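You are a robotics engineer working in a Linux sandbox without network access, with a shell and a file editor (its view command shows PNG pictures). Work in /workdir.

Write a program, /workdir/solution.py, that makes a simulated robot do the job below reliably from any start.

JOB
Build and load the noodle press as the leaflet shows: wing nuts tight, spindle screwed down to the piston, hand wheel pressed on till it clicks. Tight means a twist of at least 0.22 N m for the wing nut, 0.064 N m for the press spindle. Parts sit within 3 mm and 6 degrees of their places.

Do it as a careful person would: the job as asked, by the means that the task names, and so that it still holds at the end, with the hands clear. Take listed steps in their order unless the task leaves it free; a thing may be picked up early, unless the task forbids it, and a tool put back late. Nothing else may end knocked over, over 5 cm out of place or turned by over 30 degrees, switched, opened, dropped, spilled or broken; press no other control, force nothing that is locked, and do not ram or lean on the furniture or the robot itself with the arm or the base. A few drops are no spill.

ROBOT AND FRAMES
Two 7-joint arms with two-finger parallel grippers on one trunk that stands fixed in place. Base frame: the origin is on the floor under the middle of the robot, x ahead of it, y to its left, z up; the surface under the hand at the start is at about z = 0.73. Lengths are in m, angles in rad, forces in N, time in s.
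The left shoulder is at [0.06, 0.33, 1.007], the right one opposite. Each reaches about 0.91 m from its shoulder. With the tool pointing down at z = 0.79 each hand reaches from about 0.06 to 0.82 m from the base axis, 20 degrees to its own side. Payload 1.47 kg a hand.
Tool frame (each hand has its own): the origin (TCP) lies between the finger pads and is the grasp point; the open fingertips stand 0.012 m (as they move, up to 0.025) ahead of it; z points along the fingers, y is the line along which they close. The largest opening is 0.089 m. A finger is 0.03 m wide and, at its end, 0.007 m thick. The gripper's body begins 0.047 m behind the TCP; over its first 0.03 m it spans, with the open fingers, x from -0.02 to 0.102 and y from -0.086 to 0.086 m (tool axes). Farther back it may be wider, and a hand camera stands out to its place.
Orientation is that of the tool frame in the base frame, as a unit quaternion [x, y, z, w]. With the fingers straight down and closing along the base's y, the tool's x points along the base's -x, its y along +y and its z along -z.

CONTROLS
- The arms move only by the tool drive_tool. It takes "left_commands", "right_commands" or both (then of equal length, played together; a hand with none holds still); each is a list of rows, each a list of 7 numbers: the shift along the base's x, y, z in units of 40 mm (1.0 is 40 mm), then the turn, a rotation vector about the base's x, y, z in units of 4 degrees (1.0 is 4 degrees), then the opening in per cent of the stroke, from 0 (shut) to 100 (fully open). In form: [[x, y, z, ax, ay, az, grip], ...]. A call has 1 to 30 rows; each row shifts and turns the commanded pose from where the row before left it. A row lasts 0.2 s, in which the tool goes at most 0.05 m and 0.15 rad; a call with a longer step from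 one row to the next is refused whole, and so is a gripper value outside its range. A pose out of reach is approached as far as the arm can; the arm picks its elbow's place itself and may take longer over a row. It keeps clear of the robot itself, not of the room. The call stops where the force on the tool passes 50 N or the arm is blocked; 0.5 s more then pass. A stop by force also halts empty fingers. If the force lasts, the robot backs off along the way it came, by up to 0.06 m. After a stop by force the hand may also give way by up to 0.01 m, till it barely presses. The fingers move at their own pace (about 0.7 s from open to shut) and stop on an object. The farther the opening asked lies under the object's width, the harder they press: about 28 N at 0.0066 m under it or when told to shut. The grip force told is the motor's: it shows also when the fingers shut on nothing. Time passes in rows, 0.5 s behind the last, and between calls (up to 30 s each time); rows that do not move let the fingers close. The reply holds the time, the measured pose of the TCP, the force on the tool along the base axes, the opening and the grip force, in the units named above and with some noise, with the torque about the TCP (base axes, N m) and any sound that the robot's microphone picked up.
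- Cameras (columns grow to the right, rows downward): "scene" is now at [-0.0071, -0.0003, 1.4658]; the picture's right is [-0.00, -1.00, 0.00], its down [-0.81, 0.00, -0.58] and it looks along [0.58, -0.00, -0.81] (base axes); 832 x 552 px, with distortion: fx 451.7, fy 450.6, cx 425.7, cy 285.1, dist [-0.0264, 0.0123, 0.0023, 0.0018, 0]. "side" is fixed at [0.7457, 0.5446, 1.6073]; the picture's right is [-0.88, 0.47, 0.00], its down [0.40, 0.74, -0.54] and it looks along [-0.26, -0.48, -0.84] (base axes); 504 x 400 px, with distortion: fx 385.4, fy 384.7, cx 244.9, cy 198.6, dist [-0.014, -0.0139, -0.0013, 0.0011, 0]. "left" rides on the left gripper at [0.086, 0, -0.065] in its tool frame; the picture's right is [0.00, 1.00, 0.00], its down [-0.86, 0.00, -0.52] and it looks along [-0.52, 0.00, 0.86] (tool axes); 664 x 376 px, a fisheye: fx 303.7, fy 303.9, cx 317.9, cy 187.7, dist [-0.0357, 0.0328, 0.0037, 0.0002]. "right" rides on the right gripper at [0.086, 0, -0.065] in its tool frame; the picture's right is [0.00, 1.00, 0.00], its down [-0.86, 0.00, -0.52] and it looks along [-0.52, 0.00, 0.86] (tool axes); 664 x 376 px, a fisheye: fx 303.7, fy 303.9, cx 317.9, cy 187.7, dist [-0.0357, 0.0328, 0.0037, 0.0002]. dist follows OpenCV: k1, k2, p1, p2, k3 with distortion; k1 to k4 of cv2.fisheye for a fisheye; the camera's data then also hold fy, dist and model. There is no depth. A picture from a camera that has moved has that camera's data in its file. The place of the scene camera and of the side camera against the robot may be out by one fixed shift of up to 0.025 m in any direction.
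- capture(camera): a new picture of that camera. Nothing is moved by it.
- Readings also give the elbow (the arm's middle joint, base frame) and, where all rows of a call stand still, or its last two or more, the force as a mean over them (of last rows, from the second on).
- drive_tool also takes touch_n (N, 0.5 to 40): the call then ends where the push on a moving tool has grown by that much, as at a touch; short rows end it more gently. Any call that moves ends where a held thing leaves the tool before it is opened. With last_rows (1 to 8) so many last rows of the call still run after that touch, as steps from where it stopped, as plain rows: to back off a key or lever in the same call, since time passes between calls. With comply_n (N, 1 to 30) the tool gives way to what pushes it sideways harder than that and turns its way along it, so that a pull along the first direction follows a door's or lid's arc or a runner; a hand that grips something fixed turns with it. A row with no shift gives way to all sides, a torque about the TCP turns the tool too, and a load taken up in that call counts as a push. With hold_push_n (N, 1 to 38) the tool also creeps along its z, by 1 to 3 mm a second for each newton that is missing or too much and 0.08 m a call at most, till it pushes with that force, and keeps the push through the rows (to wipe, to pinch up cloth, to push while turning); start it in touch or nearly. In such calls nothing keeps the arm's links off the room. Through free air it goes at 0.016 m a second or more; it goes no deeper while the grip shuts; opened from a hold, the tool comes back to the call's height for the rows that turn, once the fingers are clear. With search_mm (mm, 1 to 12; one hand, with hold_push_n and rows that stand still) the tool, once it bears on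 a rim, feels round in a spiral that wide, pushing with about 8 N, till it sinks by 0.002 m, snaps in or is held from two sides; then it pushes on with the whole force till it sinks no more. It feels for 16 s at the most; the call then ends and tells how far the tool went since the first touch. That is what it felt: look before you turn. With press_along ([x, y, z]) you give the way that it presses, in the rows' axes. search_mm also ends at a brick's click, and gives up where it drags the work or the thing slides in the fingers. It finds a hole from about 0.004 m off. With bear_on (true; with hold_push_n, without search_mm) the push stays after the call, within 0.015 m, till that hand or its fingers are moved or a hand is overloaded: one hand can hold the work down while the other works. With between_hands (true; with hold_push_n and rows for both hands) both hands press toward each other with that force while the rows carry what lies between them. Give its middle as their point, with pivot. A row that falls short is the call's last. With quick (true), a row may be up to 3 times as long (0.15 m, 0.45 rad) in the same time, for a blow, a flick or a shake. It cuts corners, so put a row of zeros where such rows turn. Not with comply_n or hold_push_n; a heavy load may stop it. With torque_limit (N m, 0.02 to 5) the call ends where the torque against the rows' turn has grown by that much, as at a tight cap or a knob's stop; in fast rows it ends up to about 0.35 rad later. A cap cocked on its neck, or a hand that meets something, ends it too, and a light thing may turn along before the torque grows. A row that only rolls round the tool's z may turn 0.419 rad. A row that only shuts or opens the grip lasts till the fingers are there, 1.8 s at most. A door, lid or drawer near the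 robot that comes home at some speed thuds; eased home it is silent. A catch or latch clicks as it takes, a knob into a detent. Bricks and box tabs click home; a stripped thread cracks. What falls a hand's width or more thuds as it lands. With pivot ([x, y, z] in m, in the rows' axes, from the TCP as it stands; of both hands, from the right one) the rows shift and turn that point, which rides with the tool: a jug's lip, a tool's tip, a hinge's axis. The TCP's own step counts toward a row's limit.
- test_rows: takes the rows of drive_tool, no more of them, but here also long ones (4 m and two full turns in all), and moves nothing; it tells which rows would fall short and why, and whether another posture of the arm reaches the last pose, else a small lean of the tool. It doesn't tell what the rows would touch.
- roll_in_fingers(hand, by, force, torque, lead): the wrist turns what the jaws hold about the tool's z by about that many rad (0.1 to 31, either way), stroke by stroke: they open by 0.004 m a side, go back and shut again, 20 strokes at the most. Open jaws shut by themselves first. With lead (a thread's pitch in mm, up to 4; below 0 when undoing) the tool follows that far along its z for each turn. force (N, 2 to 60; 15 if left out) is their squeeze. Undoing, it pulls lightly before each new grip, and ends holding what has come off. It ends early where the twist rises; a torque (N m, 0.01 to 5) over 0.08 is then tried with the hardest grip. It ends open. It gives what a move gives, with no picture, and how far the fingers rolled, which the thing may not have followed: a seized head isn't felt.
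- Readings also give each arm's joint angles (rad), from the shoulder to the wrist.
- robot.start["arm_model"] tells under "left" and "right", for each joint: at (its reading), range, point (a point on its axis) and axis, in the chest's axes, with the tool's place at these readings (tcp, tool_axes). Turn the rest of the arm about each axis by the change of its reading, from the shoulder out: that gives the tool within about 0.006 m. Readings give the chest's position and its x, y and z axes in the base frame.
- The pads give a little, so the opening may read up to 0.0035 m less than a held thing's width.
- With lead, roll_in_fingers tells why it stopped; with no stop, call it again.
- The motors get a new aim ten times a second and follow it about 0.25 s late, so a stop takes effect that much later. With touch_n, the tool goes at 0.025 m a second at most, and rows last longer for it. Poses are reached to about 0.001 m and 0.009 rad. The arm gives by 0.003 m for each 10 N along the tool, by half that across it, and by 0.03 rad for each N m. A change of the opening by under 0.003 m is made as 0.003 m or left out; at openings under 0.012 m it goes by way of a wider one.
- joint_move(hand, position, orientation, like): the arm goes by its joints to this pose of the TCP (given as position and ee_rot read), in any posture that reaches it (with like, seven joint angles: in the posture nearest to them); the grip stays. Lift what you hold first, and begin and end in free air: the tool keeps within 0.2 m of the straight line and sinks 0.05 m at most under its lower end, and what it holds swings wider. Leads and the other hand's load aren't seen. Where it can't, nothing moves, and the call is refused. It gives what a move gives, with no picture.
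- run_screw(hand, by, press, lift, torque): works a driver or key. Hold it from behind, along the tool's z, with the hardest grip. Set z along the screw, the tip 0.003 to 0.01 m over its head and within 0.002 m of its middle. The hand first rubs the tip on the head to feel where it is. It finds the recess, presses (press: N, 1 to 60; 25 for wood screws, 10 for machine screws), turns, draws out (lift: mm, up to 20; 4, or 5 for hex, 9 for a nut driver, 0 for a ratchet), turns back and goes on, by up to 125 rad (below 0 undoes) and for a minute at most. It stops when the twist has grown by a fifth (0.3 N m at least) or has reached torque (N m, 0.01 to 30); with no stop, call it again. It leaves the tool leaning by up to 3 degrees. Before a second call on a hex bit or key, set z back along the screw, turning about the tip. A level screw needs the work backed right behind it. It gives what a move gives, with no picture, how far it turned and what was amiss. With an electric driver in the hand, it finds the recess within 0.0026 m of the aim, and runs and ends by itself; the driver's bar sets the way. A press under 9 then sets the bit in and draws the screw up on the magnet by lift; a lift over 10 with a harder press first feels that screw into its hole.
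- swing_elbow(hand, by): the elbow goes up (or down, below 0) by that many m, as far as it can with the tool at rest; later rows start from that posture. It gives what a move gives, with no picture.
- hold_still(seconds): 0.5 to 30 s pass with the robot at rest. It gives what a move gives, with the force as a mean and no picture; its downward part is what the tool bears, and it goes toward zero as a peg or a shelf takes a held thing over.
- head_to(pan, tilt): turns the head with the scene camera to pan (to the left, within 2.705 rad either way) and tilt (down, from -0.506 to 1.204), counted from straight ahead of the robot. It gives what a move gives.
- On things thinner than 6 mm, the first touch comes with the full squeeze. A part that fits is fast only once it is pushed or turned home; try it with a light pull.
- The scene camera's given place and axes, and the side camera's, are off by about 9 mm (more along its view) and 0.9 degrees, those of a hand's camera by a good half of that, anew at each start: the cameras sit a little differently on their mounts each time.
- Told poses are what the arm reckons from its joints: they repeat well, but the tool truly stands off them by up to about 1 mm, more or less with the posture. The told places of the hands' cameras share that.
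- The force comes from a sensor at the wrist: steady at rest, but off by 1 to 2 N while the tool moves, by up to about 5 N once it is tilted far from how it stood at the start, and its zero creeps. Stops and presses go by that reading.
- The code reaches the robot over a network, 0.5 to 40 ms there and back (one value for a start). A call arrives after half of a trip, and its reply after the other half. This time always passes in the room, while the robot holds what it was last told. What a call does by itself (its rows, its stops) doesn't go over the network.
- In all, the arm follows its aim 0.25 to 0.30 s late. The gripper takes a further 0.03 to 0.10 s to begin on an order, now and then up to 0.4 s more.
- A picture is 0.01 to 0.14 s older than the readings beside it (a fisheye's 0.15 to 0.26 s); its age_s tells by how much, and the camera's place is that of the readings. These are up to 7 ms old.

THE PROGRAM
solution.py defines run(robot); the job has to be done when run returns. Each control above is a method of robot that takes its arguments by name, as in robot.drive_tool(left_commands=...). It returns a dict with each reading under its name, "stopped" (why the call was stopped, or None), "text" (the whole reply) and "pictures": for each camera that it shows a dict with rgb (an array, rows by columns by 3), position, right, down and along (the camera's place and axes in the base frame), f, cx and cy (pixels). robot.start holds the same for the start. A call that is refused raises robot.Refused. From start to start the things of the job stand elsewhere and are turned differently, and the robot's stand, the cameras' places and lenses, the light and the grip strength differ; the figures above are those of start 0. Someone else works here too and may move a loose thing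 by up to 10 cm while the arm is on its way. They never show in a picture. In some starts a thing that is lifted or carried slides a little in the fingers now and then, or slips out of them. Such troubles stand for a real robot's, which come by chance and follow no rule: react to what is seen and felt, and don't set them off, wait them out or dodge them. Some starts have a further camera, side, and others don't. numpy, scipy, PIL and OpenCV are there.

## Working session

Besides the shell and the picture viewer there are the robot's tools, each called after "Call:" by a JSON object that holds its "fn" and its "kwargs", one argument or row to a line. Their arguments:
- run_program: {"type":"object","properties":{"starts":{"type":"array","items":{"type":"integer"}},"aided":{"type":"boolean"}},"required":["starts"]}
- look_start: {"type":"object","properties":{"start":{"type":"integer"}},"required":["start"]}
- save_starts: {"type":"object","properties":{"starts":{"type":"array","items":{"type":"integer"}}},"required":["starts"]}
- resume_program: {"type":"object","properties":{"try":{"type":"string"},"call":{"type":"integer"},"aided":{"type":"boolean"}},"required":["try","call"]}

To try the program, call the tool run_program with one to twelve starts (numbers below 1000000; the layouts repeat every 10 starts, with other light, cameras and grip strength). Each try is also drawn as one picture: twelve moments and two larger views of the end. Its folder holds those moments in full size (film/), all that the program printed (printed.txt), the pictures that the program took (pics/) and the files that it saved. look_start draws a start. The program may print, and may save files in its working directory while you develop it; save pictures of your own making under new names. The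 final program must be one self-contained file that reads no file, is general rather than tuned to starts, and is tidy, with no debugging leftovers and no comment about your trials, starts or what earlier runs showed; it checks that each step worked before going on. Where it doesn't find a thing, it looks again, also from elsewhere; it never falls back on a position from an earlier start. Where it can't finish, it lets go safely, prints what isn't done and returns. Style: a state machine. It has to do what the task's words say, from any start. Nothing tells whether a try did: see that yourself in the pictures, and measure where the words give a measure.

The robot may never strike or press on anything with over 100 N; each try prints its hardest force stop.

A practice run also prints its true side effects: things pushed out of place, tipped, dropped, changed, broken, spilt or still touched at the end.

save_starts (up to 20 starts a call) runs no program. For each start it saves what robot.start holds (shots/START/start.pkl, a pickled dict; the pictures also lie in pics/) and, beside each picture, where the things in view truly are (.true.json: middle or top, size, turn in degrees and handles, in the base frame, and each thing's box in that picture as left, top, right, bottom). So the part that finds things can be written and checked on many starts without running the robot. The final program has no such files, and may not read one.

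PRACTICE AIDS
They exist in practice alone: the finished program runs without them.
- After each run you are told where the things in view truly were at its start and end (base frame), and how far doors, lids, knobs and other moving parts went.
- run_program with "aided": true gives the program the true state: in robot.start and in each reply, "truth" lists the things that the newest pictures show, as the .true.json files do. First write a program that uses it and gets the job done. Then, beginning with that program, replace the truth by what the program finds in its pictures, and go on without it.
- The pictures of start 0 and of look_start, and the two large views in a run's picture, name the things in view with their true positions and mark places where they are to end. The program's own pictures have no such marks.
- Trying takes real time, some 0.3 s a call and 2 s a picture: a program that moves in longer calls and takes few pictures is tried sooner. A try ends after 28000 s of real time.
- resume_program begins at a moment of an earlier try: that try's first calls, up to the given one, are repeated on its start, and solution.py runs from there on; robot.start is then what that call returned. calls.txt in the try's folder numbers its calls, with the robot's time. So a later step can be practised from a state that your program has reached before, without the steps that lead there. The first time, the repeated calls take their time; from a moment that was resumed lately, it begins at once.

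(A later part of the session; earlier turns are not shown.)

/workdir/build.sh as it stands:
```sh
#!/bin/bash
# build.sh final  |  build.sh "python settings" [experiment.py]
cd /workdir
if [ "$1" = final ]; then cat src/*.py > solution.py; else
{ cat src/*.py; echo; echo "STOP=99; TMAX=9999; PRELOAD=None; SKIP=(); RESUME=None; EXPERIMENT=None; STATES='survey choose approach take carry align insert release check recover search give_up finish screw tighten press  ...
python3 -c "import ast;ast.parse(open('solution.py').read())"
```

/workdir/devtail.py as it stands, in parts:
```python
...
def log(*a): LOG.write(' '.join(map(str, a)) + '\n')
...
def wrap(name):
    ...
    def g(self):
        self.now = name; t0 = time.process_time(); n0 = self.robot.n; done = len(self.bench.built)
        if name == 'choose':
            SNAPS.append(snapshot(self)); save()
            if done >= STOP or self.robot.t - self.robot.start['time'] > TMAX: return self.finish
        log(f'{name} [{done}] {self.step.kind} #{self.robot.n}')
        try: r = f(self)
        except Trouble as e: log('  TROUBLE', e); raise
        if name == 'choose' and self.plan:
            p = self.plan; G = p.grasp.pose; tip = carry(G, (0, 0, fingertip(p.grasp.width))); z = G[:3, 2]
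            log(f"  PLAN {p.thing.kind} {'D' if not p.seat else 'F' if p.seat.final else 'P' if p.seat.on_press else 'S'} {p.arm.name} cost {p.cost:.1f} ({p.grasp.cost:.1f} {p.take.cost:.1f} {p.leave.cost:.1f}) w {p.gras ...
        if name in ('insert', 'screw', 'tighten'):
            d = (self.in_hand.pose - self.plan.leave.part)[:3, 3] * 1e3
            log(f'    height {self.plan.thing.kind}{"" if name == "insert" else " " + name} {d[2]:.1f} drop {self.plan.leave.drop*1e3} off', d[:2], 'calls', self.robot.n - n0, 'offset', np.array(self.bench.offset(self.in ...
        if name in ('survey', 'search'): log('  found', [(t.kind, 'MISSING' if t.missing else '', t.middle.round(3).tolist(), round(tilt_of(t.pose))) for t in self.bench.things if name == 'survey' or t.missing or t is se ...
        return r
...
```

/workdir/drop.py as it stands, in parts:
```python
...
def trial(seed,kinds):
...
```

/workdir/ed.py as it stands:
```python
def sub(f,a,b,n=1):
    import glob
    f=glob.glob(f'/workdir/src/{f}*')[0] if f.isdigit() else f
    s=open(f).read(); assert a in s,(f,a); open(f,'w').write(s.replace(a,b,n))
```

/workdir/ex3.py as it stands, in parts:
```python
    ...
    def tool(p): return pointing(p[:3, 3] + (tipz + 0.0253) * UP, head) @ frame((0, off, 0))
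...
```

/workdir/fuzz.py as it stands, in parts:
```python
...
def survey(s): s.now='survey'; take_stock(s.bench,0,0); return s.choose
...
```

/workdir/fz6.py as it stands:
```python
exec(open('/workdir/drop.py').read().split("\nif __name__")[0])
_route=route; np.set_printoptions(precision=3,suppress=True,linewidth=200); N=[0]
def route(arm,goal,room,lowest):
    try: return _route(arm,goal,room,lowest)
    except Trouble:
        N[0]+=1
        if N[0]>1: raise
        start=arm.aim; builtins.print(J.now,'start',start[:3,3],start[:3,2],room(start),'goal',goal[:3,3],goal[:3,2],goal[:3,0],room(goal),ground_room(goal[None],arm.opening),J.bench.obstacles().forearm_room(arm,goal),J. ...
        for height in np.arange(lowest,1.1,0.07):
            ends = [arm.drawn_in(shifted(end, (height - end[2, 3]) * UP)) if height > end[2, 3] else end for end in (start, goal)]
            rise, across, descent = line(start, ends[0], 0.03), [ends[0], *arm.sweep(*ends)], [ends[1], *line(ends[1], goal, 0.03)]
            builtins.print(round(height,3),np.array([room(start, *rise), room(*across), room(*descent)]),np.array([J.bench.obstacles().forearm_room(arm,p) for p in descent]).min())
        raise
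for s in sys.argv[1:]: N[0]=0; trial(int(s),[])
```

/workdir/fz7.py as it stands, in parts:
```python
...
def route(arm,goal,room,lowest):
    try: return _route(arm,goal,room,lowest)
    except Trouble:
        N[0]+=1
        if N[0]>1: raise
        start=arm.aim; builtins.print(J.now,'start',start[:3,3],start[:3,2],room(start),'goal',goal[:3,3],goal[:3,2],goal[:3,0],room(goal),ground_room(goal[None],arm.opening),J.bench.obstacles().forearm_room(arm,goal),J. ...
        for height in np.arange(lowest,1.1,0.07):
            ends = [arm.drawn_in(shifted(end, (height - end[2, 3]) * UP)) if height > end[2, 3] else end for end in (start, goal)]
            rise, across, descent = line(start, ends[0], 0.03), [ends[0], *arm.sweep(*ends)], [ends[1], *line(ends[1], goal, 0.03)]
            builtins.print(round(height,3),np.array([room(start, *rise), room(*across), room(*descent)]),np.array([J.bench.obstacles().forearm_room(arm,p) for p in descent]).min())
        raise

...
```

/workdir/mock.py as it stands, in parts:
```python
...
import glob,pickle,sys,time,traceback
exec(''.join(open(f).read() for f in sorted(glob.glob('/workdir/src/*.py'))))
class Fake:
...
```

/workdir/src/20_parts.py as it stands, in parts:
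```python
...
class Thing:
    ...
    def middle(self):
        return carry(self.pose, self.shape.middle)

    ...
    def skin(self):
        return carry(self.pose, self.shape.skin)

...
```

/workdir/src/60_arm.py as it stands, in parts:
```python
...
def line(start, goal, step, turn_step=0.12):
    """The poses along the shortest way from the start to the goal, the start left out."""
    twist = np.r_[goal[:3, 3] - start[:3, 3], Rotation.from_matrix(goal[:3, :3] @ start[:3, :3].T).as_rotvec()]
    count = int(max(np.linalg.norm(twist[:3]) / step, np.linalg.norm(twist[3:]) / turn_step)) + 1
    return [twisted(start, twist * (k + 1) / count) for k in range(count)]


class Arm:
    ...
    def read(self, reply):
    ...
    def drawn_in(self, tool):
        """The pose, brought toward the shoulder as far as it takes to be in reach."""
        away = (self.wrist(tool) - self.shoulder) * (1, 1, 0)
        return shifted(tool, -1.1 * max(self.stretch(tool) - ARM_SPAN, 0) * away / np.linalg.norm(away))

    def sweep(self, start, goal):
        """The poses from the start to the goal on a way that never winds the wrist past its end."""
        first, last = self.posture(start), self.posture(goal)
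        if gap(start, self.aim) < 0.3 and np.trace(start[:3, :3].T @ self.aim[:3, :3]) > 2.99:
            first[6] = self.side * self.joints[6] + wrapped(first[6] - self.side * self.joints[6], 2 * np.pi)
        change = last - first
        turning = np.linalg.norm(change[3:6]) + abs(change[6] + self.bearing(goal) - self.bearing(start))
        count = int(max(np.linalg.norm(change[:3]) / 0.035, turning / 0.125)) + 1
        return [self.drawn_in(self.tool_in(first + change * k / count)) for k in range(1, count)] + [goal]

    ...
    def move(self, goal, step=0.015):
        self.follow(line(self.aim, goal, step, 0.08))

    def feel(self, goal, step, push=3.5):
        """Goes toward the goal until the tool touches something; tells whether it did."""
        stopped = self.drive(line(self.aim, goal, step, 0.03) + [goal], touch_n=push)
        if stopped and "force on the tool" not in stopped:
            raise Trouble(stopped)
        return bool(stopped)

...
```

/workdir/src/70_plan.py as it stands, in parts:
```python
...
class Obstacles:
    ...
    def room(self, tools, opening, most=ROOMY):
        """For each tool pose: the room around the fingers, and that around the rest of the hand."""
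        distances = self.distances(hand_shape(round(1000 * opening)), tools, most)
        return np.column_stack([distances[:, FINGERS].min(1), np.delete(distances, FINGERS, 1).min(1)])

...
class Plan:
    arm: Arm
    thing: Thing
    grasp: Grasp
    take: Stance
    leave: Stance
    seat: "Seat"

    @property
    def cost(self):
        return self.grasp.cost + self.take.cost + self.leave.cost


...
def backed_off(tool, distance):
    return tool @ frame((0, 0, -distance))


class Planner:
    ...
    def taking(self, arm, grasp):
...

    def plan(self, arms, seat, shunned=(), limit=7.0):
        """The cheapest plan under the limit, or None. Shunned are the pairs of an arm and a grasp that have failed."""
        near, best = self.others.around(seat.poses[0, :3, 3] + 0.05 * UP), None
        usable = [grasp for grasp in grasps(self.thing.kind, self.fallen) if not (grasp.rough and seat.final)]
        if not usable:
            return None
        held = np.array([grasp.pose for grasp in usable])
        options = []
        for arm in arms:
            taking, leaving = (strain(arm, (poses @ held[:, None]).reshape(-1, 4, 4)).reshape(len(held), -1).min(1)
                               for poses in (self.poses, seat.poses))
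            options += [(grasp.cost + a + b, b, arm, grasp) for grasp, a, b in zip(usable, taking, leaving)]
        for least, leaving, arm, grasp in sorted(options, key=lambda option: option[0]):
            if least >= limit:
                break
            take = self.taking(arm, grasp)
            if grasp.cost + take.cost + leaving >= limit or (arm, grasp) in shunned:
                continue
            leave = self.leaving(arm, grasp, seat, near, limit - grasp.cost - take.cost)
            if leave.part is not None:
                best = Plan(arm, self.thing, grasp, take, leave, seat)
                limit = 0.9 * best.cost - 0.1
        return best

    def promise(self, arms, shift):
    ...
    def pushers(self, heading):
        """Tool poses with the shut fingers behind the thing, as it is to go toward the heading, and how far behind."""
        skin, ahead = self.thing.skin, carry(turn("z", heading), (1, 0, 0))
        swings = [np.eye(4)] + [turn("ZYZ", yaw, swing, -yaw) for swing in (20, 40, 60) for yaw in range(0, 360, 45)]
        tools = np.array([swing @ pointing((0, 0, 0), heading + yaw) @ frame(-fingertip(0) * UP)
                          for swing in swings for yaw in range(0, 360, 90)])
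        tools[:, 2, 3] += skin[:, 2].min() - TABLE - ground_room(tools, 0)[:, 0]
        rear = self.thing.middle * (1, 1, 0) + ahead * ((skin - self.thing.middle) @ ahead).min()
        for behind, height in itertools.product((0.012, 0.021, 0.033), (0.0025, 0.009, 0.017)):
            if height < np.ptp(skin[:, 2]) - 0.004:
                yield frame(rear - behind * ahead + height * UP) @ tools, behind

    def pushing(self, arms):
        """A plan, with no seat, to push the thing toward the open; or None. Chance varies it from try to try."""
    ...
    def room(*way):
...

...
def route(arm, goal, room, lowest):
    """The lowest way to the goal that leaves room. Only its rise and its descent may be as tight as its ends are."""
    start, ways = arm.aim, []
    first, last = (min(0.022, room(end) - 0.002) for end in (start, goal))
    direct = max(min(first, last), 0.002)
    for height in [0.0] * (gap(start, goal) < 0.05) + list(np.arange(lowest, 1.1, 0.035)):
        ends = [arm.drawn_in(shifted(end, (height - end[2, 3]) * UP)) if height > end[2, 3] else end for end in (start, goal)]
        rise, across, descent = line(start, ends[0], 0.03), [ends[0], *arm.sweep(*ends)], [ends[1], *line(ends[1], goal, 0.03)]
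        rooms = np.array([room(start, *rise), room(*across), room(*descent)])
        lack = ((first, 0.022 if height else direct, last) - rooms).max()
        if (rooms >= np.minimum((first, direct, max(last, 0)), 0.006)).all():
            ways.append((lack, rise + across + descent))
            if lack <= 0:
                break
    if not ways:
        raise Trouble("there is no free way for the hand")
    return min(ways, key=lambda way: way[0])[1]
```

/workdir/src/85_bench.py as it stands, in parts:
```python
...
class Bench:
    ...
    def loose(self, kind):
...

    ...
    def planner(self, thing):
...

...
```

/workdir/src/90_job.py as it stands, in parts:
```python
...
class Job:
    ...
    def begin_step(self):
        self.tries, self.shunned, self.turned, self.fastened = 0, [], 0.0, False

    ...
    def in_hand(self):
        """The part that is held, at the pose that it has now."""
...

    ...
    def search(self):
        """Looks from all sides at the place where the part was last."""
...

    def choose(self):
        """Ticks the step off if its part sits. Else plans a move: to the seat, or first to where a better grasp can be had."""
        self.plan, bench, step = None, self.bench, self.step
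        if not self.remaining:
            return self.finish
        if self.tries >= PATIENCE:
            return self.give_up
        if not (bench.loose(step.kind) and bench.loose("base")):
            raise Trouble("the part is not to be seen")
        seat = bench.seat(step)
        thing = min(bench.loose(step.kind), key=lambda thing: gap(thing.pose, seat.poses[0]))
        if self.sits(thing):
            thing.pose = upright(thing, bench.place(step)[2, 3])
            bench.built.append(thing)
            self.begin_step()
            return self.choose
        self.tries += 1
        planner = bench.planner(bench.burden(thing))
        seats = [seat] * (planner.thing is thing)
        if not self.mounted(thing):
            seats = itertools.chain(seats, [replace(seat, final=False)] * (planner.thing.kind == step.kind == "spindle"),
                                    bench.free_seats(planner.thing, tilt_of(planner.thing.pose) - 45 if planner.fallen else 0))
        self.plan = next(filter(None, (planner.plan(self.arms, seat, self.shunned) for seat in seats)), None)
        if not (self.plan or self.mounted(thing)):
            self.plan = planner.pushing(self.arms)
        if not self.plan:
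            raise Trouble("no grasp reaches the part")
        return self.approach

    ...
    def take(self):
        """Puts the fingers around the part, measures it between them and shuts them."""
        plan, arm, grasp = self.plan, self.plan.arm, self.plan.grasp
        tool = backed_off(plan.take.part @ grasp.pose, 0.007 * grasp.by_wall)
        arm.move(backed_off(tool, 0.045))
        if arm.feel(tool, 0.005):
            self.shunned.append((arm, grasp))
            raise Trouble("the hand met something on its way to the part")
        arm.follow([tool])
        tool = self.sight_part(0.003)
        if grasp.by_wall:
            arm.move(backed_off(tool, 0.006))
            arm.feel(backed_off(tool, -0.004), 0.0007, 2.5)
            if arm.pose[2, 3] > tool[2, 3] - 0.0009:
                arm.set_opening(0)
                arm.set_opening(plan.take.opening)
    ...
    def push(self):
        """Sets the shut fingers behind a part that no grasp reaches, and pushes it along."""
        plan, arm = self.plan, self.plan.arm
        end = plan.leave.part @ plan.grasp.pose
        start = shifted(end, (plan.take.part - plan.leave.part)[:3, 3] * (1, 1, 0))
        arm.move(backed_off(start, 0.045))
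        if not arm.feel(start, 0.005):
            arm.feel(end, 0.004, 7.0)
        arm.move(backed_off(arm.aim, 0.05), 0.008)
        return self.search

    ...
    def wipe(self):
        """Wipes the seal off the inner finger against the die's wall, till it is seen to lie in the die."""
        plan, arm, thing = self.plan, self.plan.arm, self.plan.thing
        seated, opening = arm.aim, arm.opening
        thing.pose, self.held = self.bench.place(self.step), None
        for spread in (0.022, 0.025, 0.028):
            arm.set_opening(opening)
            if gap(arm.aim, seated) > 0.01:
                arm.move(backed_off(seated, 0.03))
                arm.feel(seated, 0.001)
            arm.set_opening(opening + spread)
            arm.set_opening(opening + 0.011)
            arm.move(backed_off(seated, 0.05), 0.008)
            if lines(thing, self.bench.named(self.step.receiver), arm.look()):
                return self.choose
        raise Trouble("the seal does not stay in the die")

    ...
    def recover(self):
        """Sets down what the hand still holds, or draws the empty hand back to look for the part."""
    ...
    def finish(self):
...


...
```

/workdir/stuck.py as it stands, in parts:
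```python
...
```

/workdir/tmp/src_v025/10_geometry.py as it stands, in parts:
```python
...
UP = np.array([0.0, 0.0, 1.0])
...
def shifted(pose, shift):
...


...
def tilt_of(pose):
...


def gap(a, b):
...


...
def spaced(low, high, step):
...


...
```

```bash
cd /workdir; export OMP_NUM_THREADS=1 OPENBLAS_NUM_THREADS=1; python3 - <<'E'
a=open('/workdir/fz6.py').read().replace("for s in sys.argv[1:]: N[0]=0; trial(int(s),[])","")
b=open('/workdir/stuck.py').read().split("\n",2)[2]
open('/workdir/fz7.py','w').write(a+b)
E
timeout 400 python3 fz7.py tmp/stuck_1124.pkl | cut -c1-420
```

```text
approach start [0.3 0.5 1.1] [ 0. -0. -1.] 0.025 goal [ 0.443 -0.221  0.822] [-0.369 -0.278 -0.887] [ 0.709  0.533 -0.462] 0.010872290058135337 [[0.067 0.103]] 0.043502041689873705 [[0.025 0.006]] 4.588985170744169 1.6349485681284115
0.855 [ 0.025 -0.006  0.007] 0.043502041689873705
0.925 [0.025 0.021 0.005] 0.043502041689873705
0.995 [0.025 0.025 0.004] 0.043502041689873705
1.065 [0.025 0.025 0.003] 0.043502041689873705
tmp/stuck_1124.pkl BAD wing nut moves 7 cpu 60 ['push [  9. -53.] sw40', 'there is no free way for the hand', 'there is no free way for the hand', 'there is no free way for the hand', 'there is no free way for the hand', 'there is no free way for the hand'] 
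```

```bash
cd /workdir && export OMP_NUM_THREADS=1 OPENBLAS_NUM_THREADS=1; cat > /tmp/e1.py <<'E'
from ed import sub
sub('70', "(0.0025, 0.009, 0.017)):\n            if height < np.ptp(skin[:, 2]) - 0.004:", "(0.0018, 0.009, 0.017)):\n            if height < 0.7 * np.ptp(skin[:, 2]):")
sub('70', '''        ends = [arm.drawn_in(shifted(end, (height - end[2, 3]) * UP)) if height > end[2, 3] else end for end in (start, goal)]
        rise, across, descent = line(start, ends[0], 0.03), [ends[0], *arm.sweep(*ends)], [ends[1], *line(ends[1], goal, 0.03)]
        rooms = np.array([room(start, *rise), room(*across), room(*descent)])
''', '''        rise, descent = arm.climb(start, height), arm.climb(goal, height)[::-1]
        across = arm.sweep(rise[-1], descent[0])
        rooms = np.array([room(*rise), room(rise[-1], *across), room(*descent)])
''')
sub('70', '''        if (rooms >= np.minimum((first, direct, max(last, 0)), 0.006)).all():
            ways.append((lack, rise + across + descent))
''', '''        if (rooms >= np.minimum((first, direct, max(last, 0)), (0.004, 0.006, 0.004))).all():
            ways.append((lack, rise[1:] + across + descent[1:]))
''')
sub('60', '''    def sweep(self, start, goal):
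''', '''    def climb(self, tool, height):
        """The poses from this one up to the height, as straight as the arm's reach allows."""
        return [tool, *(self.drawn_in(shifted(tool, up * UP)) for up in spaced(0, height - tool[2, 3], 0.03) if up > 0)]

    def sweep(self, start, goal):
''')
sub('70', '''    def plan(self, arms, seat, shunned=(), limit=7.0):
        """The cheapest plan under the limit, or None. Shunned are the pairs of an arm and a grasp that have failed."""
''', '''    def plan(self, arms, seat, failed=(), limit=7.0):
        """The cheapest plan under the limit, or None. The pairs of an arm and a grasp that have failed cost more."""
''')
sub('70', '''            options += [(grasp.cost + a + b, b, arm, grasp) for grasp, a, b in zip(usable, taking, leaving)]
        for least, leaving, arm, grasp in sorted(options, key=lambda option: option[0]):
            if least >= limit:
                break
            take = self.taking(arm, grasp)
            if grasp.cost + take.cost + leaving >= limit or (arm, grasp) in shunned:
                continue
            leave = self.leaving(arm, grasp, seat, near, limit - grasp.cost - take.cost)
            if leave.part is not None:
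                best = Plan(arm, self.thing, grasp, take, leave, seat)
                limit = 0.9 * best.cost - 0.1
        return best
''', '''            holding = [grasp.cost + min(failed.count((arm, grasp)), 2) for grasp in usable]
            options += zip(holding + taking + leaving, holding, leaving, itertools.repeat(arm), usable)
        for least, holding, leaving, arm, grasp in sorted(options, key=lambda option: option[0]):
            if least >= limit:
                break
            take = self.taking(arm, grasp)
            if holding + take.cost + leaving >= limit:
                continue
            leave = self.leaving(arm, grasp, seat, near, limit - holding - take.cost)
            if leave.part is not None:
                best = Plan(arm, self.thing, grasp, take, leave, seat)
                limit = 0.9 * (holding + take.cost + leave.cost) - 0.1
        return best
''')
sub('70', '''    seat: "Seat"

    @property
    def cost(self):
        return self.grasp.cost + self.take.cost + self.leave.cost
''', '''    seat: "Seat"
''')
sub('90', "self.tries, self.shunned, self.turned, self.fastened", "self.tries, self.failed, self.turned, self.fastened")
sub('90', "planner.plan(self.arms, seat, self.shunned)", "planner.plan(self.arms, seat, self.failed)")
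sub('90', "            self.shunned.append((arm, grasp))\n", "")
sub('90', """        plan, arm, thing = self.plan, self.plan.arm, self.plan.thing
        if self.held is not None:
            thing.pose = self.in_hand.pose
""", """        plan, arm, thing = self.plan, self.plan.arm, self.plan.thing
        self.failed.append((arm, plan.grasp))
        if self.held is not None:
            thing.pose = self.in_hand.pose
""")
sub('90', """        end = plan.leave.part @ plan.grasp.pose
        start = shifted(end, (plan.take.part - plan.leave.part)[:3, 3] * (1, 1, 0))
        arm.move(backed_off(start, 0.045))
        if not arm.feel(start, 0.005):
            arm.feel(end, 0.004, 7.0)
""", """        stroke = (plan.leave.part - plan.take.part)[:3, 3] * (1, 1, 0)
        start = shifted(plan.leave.part @ plan.grasp.pose, -stroke)
        arm.move(backed_off(start, 0.045))
        arm.feel(start, 0.005)
        if gap(arm.aim, start) < 0.003:
            arm.feel(shifted(arm.aim, stroke), 0.004, 7.0)
""")
E
PYTHONPATH=$PYTHONPATH:/workdir python3 /tmp/e1.py; sed -i 's/cost {p.cost:.1f} (/cost {p.grasp.cost+p.take.cost+p.leave.cost:.1f} (/' devtail.py; sed -i 's/J.plan.cost,//' fz6.py fz7.py; ./build.sh final; (timeout 500 python3 stuck.py tmp/stuck_1124.pkl tmp/stuck_31.pkl 029_start68:644 | cut -c1-300 > /tmp/s1.txt &); P=0 timeout 500 python3 fuzz.py 0 1 2 3 4 5 6 7 8 9 2>&1 | tail -12; cat /tmp/s1.txt
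```

```text
0 built 19 sim 1060 cpu 41 events 0  
1 built 19 sim 1079 cpu 49 events 0  
2 built 19 sim 1058 cpu 33 events 0  
3 built 19 sim 1105 cpu 24 events 0  
4 built 19 sim 1036 cpu 36 events 0  
5 built 19 sim 1050 cpu 32 events 0  
6 built 19 sim 1086 cpu 46 events 0  
7 built 19 sim 1115 cpu 35 events 0  
8 built 19 sim 1105 cpu 44 events 0  
9 built 19 sim 1035 cpu 40 events 0  
tmp/stuck_1124.pkl OK  wing nut moves 3 cpu 25 ['push [  9. -53.] sw40'] 
tmp/stuck_31.pkl OK  seal moves 3 cpu 2 ['push [-27.  47.] sw20', 'push [-9. 53.] sw20'] 
029_start68:644 OK  wing nut moves 4 cpu 24 ['push [-51.  18.] sw20'] 
```

```bash
cd /workdir && export OMP_NUM_THREADS=1 OPENBLAS_NUM_THREADS=1; cat > x_push.py <<'E'
def EXPERIMENT(job, state):
    job.survey()
    def do(thing, plan):
        job.plan, before = plan, thing.middle
        if not plan: return log('PRINT no plan', thing.kind)
        want = (plan.leave.part - plan.take.part)[:3, 3]; state = job.approach
        try:
            while state not in (job.choose, job.survey): state = state()
        except job.faults as e: log('PRINT trouble', repr(e)); job.recover(); job.search()
        log('PRINT', thing.kind, 'sw', round(180 - tilt_of(plan.take.part @ plan.grasp.pose)), 'want', want * 1e3, 'got', (thing.middle - before) * 1e3, 'tilt', round(tilt_of(thing.pose)), thing.missing)
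    for kind in ('wing nut', 'wing nut', 'piston', 'short pillar', 'long pillar', 'spindle', 'wheel'):
        thing = max(job.bench.loose(kind), key=lambda t: t.middle[0])
        do(thing, job.bench.planner(thing).pushing(job.arms))
    job.finish()
E
./build.sh "" x_push.py; cp -r src tmp/src_fz; sed -i "s#'/workdir/src/\*.py'#__import__('os').environ.get('SRC','/workdir/src')+'/*.py'#" mock.py; (SRC=/workdir/tmp/src_fz nohup python3 drop.py 2000 2200 > tmp/drop2000.txt 2>&1 &)
```

```text
(no output)
```

Call:
{"fn": "run_program", "kwargs": {
  "starts": [8,4]
}}

```text
start 8: the program ran to its end; ended at 415 s after 187 calls; force stops 0; side effects: none; picture: runs/030_start8/film.png
truly, at the start (base frame, m): noodle press base middle [0.519, -0.115, 0.818], turned -90.0 degrees; noodle bowl middle [0.754, 0.315, 0.744], turned -147.0 degrees; bamboo sieve middle [0.607, 0.205, 0.749], turned -129.0 degrees; short pillar middle [0.396, 0.113, 0.755], turned 63.0 degrees; long pillar middle [0.422, -0.017, 0.765], turned -105.0 degrees; short pillar middle [0.73, 0.217, 0.755], turned 41.0 degrees; long pillar middle [0.461, 0.145, 0.765], turned -150.0 degrees; ring yoke middle [0.668, -0.066, 0.736], turned -96.0 degrees; press bridge middle [0.768, -0.12, 0.74], turned -90.0 degrees; brass die middle [0.381, -0.416, 0.742], turned -147.0 degrees; copper die middle [0.624, -0.37, 0.742], turned -111.0 degrees; black die middle [0.38, -0.284, 0.742], turned -61.0 degrees; red seal middle [0.721, -0.345, 0.756], turned -90.0 degrees; brass barrel middle [0.697, 0.141, 0.755], turned -159.0 degrees; rice dough middle [0.575, 0.117, 0.754], turned -26.0 degrees; wooden piston middle [0.333, 0.166, 0.742], turned 52.0 degrees
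truly, at the end (base frame, m): noodle press base middle [0.519, -0.115, 0.818], turned -90.0 degrees; noodle bowl middle [0.754, 0.315, 0.744], turned -147.0 degrees; bamboo sieve middle [0.607, 0.205, 0.749], turned -129.0 degrees; short pillar middle [0.396, 0.113, 0.755], turned 63.0 degrees; long pillar middle [0.422, -0.017, 0.765], turned -105.0 degrees; short pillar middle [0.694, 0.217, 0.755], turned 54.0 degrees; long pillar middle [0.444, 0.175, 0.765], turned -151.0 degrees; ring yoke middle [0.668, -0.066, 0.736], turned -96.0 degrees; press bridge middle [0.768, -0.12, 0.74], turned -90.0 degrees; brass die middle [0.381, -0.416, 0.742], turned -147.0 degrees; copper die middle [0.624, -0.37, 0.742], turned -111.0 degrees; black die middle [0.38, -0.284, 0.742], turned -61.0 degrees; red seal middle [0.721, -0.345, 0.756], turned -90.0 degrees; brass barrel middle [0.697, 0.141, 0.755], turned -159.0 degrees; rice dough middle [0.575, 0.117, 0.754], turned -26.0 degrees; wooden piston middle [0.364, 0.216, 0.742], turned 45.0 degrees
done 0 t 414.7 cpu 64 MB 258

start 4: the program ran to its end; ended at 394 s after 184 calls; force stops 0; side effects: none; picture: runs/030_start4/film.png
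truly, at the start (base frame, m): noodle press base middle [0.463, -0.094, 0.818], turned 178.0 degrees; noodle bowl middle [0.393, 0.25, 0.744], turned 4.0 degrees; bamboo sieve middle [0.59, 0.108, 0.749], turned 97.0 degrees; short pillar middle [0.516, 0.051, 0.755], turned -52.0 degrees; long pillar middle [0.574, 0.331, 0.765], turned -109.0 degrees; short pillar middle [0.723, 0.434, 0.755], turned 152.0 degrees; long pillar middle [0.601, 0.197, 0.765], turned 33.0 degrees; ring yoke middle [0.684, -0.071, 0.736], turned -89.0 degrees; press bridge middle [0.768, -0.02, 0.74], turned -90.0 degrees; brass die middle [0.525, -0.265, 0.742], turned 3.0 degrees; copper die middle [0.384, -0.306, 0.742], turned 78.0 degrees; black die middle [0.466, -0.387, 0.742], turned -120.0 degrees; red seal middle [0.721, -0.245, 0.756], turned -90.0 degrees; brass barrel middle [0.374, 0.104, 0.755], turned -31.0 degrees; rice dough middle [0.83, 0.276, 0.754], turned -128.0 degrees; wooden piston middle [0.626, 0.339, 0.742], turned -13.0 degrees
truly, at the end (base frame, m): noodle press base middle [0.463, -0.094, 0.818], turned 178.0 degrees; noodle bowl middle [0.393, 0.25, 0.744], turned 4.0 degrees; bamboo sieve middle [0.59, 0.108, 0.749], turned 97.0 degrees; short pillar middle [0.516, 0.051, 0.755], turned -52.0 degrees; long pillar middle [0.574, 0.331, 0.765], turned -109.0 degrees; short pillar middle [0.736, 0.375, 0.755], turned 158.0 degrees; long pillar middle [0.565, 0.197, 0.765], turned 29.0 degrees; ring yoke middle [0.684, -0.071, 0.736], turned -89.0 degrees; press bridge middle [0.768, -0.02, 0.74], turned -90.0 degrees; brass die middle [0.525, -0.265, 0.742], turned 3.0 degrees; copper die middle [0.384, -0.306, 0.742], turned 78.0 degrees; black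 die middle [0.466, -0.387, 0.742], turned -120.0 degrees; red seal middle [0.721, -0.245, 0.756], turned -90.0 degrees; brass barrel middle [0.374, 0.104, 0.755], turned -31.0 degrees; rice dough middle [0.83, 0.276, 0.754], turned -128.0 degrees; wooden piston middle [0.658, 0.288, 0.742], turned -23.0 degrees
done 0 t 393.6 cpu 53 MB 259
```

```bash
cd /workdir; grep -a ^PRINT runs/030_start{8,4}/log.txt | cut -c1-220 | head -80; grep -c OK tmp/drop2000.txt; grep BAD tmp/drop2000.txt | head; pgrep -af drop.py
```

```text
runs/030_start8/log.txt:PRINT wing nut sw 20 want [-10.77  61.06   0.  ] got [-2.39 50.55  0.  ] tilt 0 False
runs/030_start8/log.txt:PRINT wing nut sw 20 want [-10.77  61.06   0.  ] got [-3.6  45.01  0.  ] tilt 0 False
runs/030_start8/log.txt:PRINT piston sw 20 want [31.   53.69  0.  ] got [31.17 50.38  0.  ] tilt 0 False
runs/030_start8/log.txt:PRINT short pillar sw 20 want [-41.   0.   0.] got [-35.53  -0.34   0.  ] tilt 0 False
runs/030_start8/log.txt:PRINT long pillar sw 0 want [-20.5   35.51   0.  ] got [-18.05  29.78   0.  ] tilt 0 False
runs/030_start8/log.txt:PRINT spindle sw 21 want [-10.77  61.06   0.  ] got [ 2.04 48.11  0.22] tilt 80 False
runs/030_start8/log.txt:PRINT wheel sw 20 want [-10.77  61.06   0.  ] got [-14.2   54.42   0.  ] tilt 0 False
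runs/030_start4/log.txt:PRINT wing nut sw 0 want [ 47.49 -39.85   0.  ] got [ 41.37 -35.1    0.  ] tilt 0 False
runs/030_start4/log.txt:PRINT wing nut sw 0 want [-31.41  26.35   0.  ] got [-18.8   16.78   0.  ] tilt 0 False
runs/030_start4/log.txt:PRINT piston sw 20 want [ 31.   -53.69   0.  ] got [ 31.75 -51.42   0.  ] tilt 0 False
runs/030_start4/log.txt:PRINT short pillar sw 20 want [ 10.77 -61.06   0.  ] got [ 13.92 -58.81   0.  ] tilt 0 False
runs/030_start4/log.txt:PRINT long pillar sw 0 want [-41.   0.   0.] got [-36.08  -0.33   0.  ] tilt 0 False
runs/030_start4/log.txt:PRINT spindle sw 40 want [-30.07 -10.94   0.  ] got [-16.11  -3.1    0.27] tilt 81 False
runs/030_start4/log.txt:PRINT wheel sw 20 want [10.77 61.06  0.  ] got [12.16 52.28  0.  ] tilt 0 False
200
```

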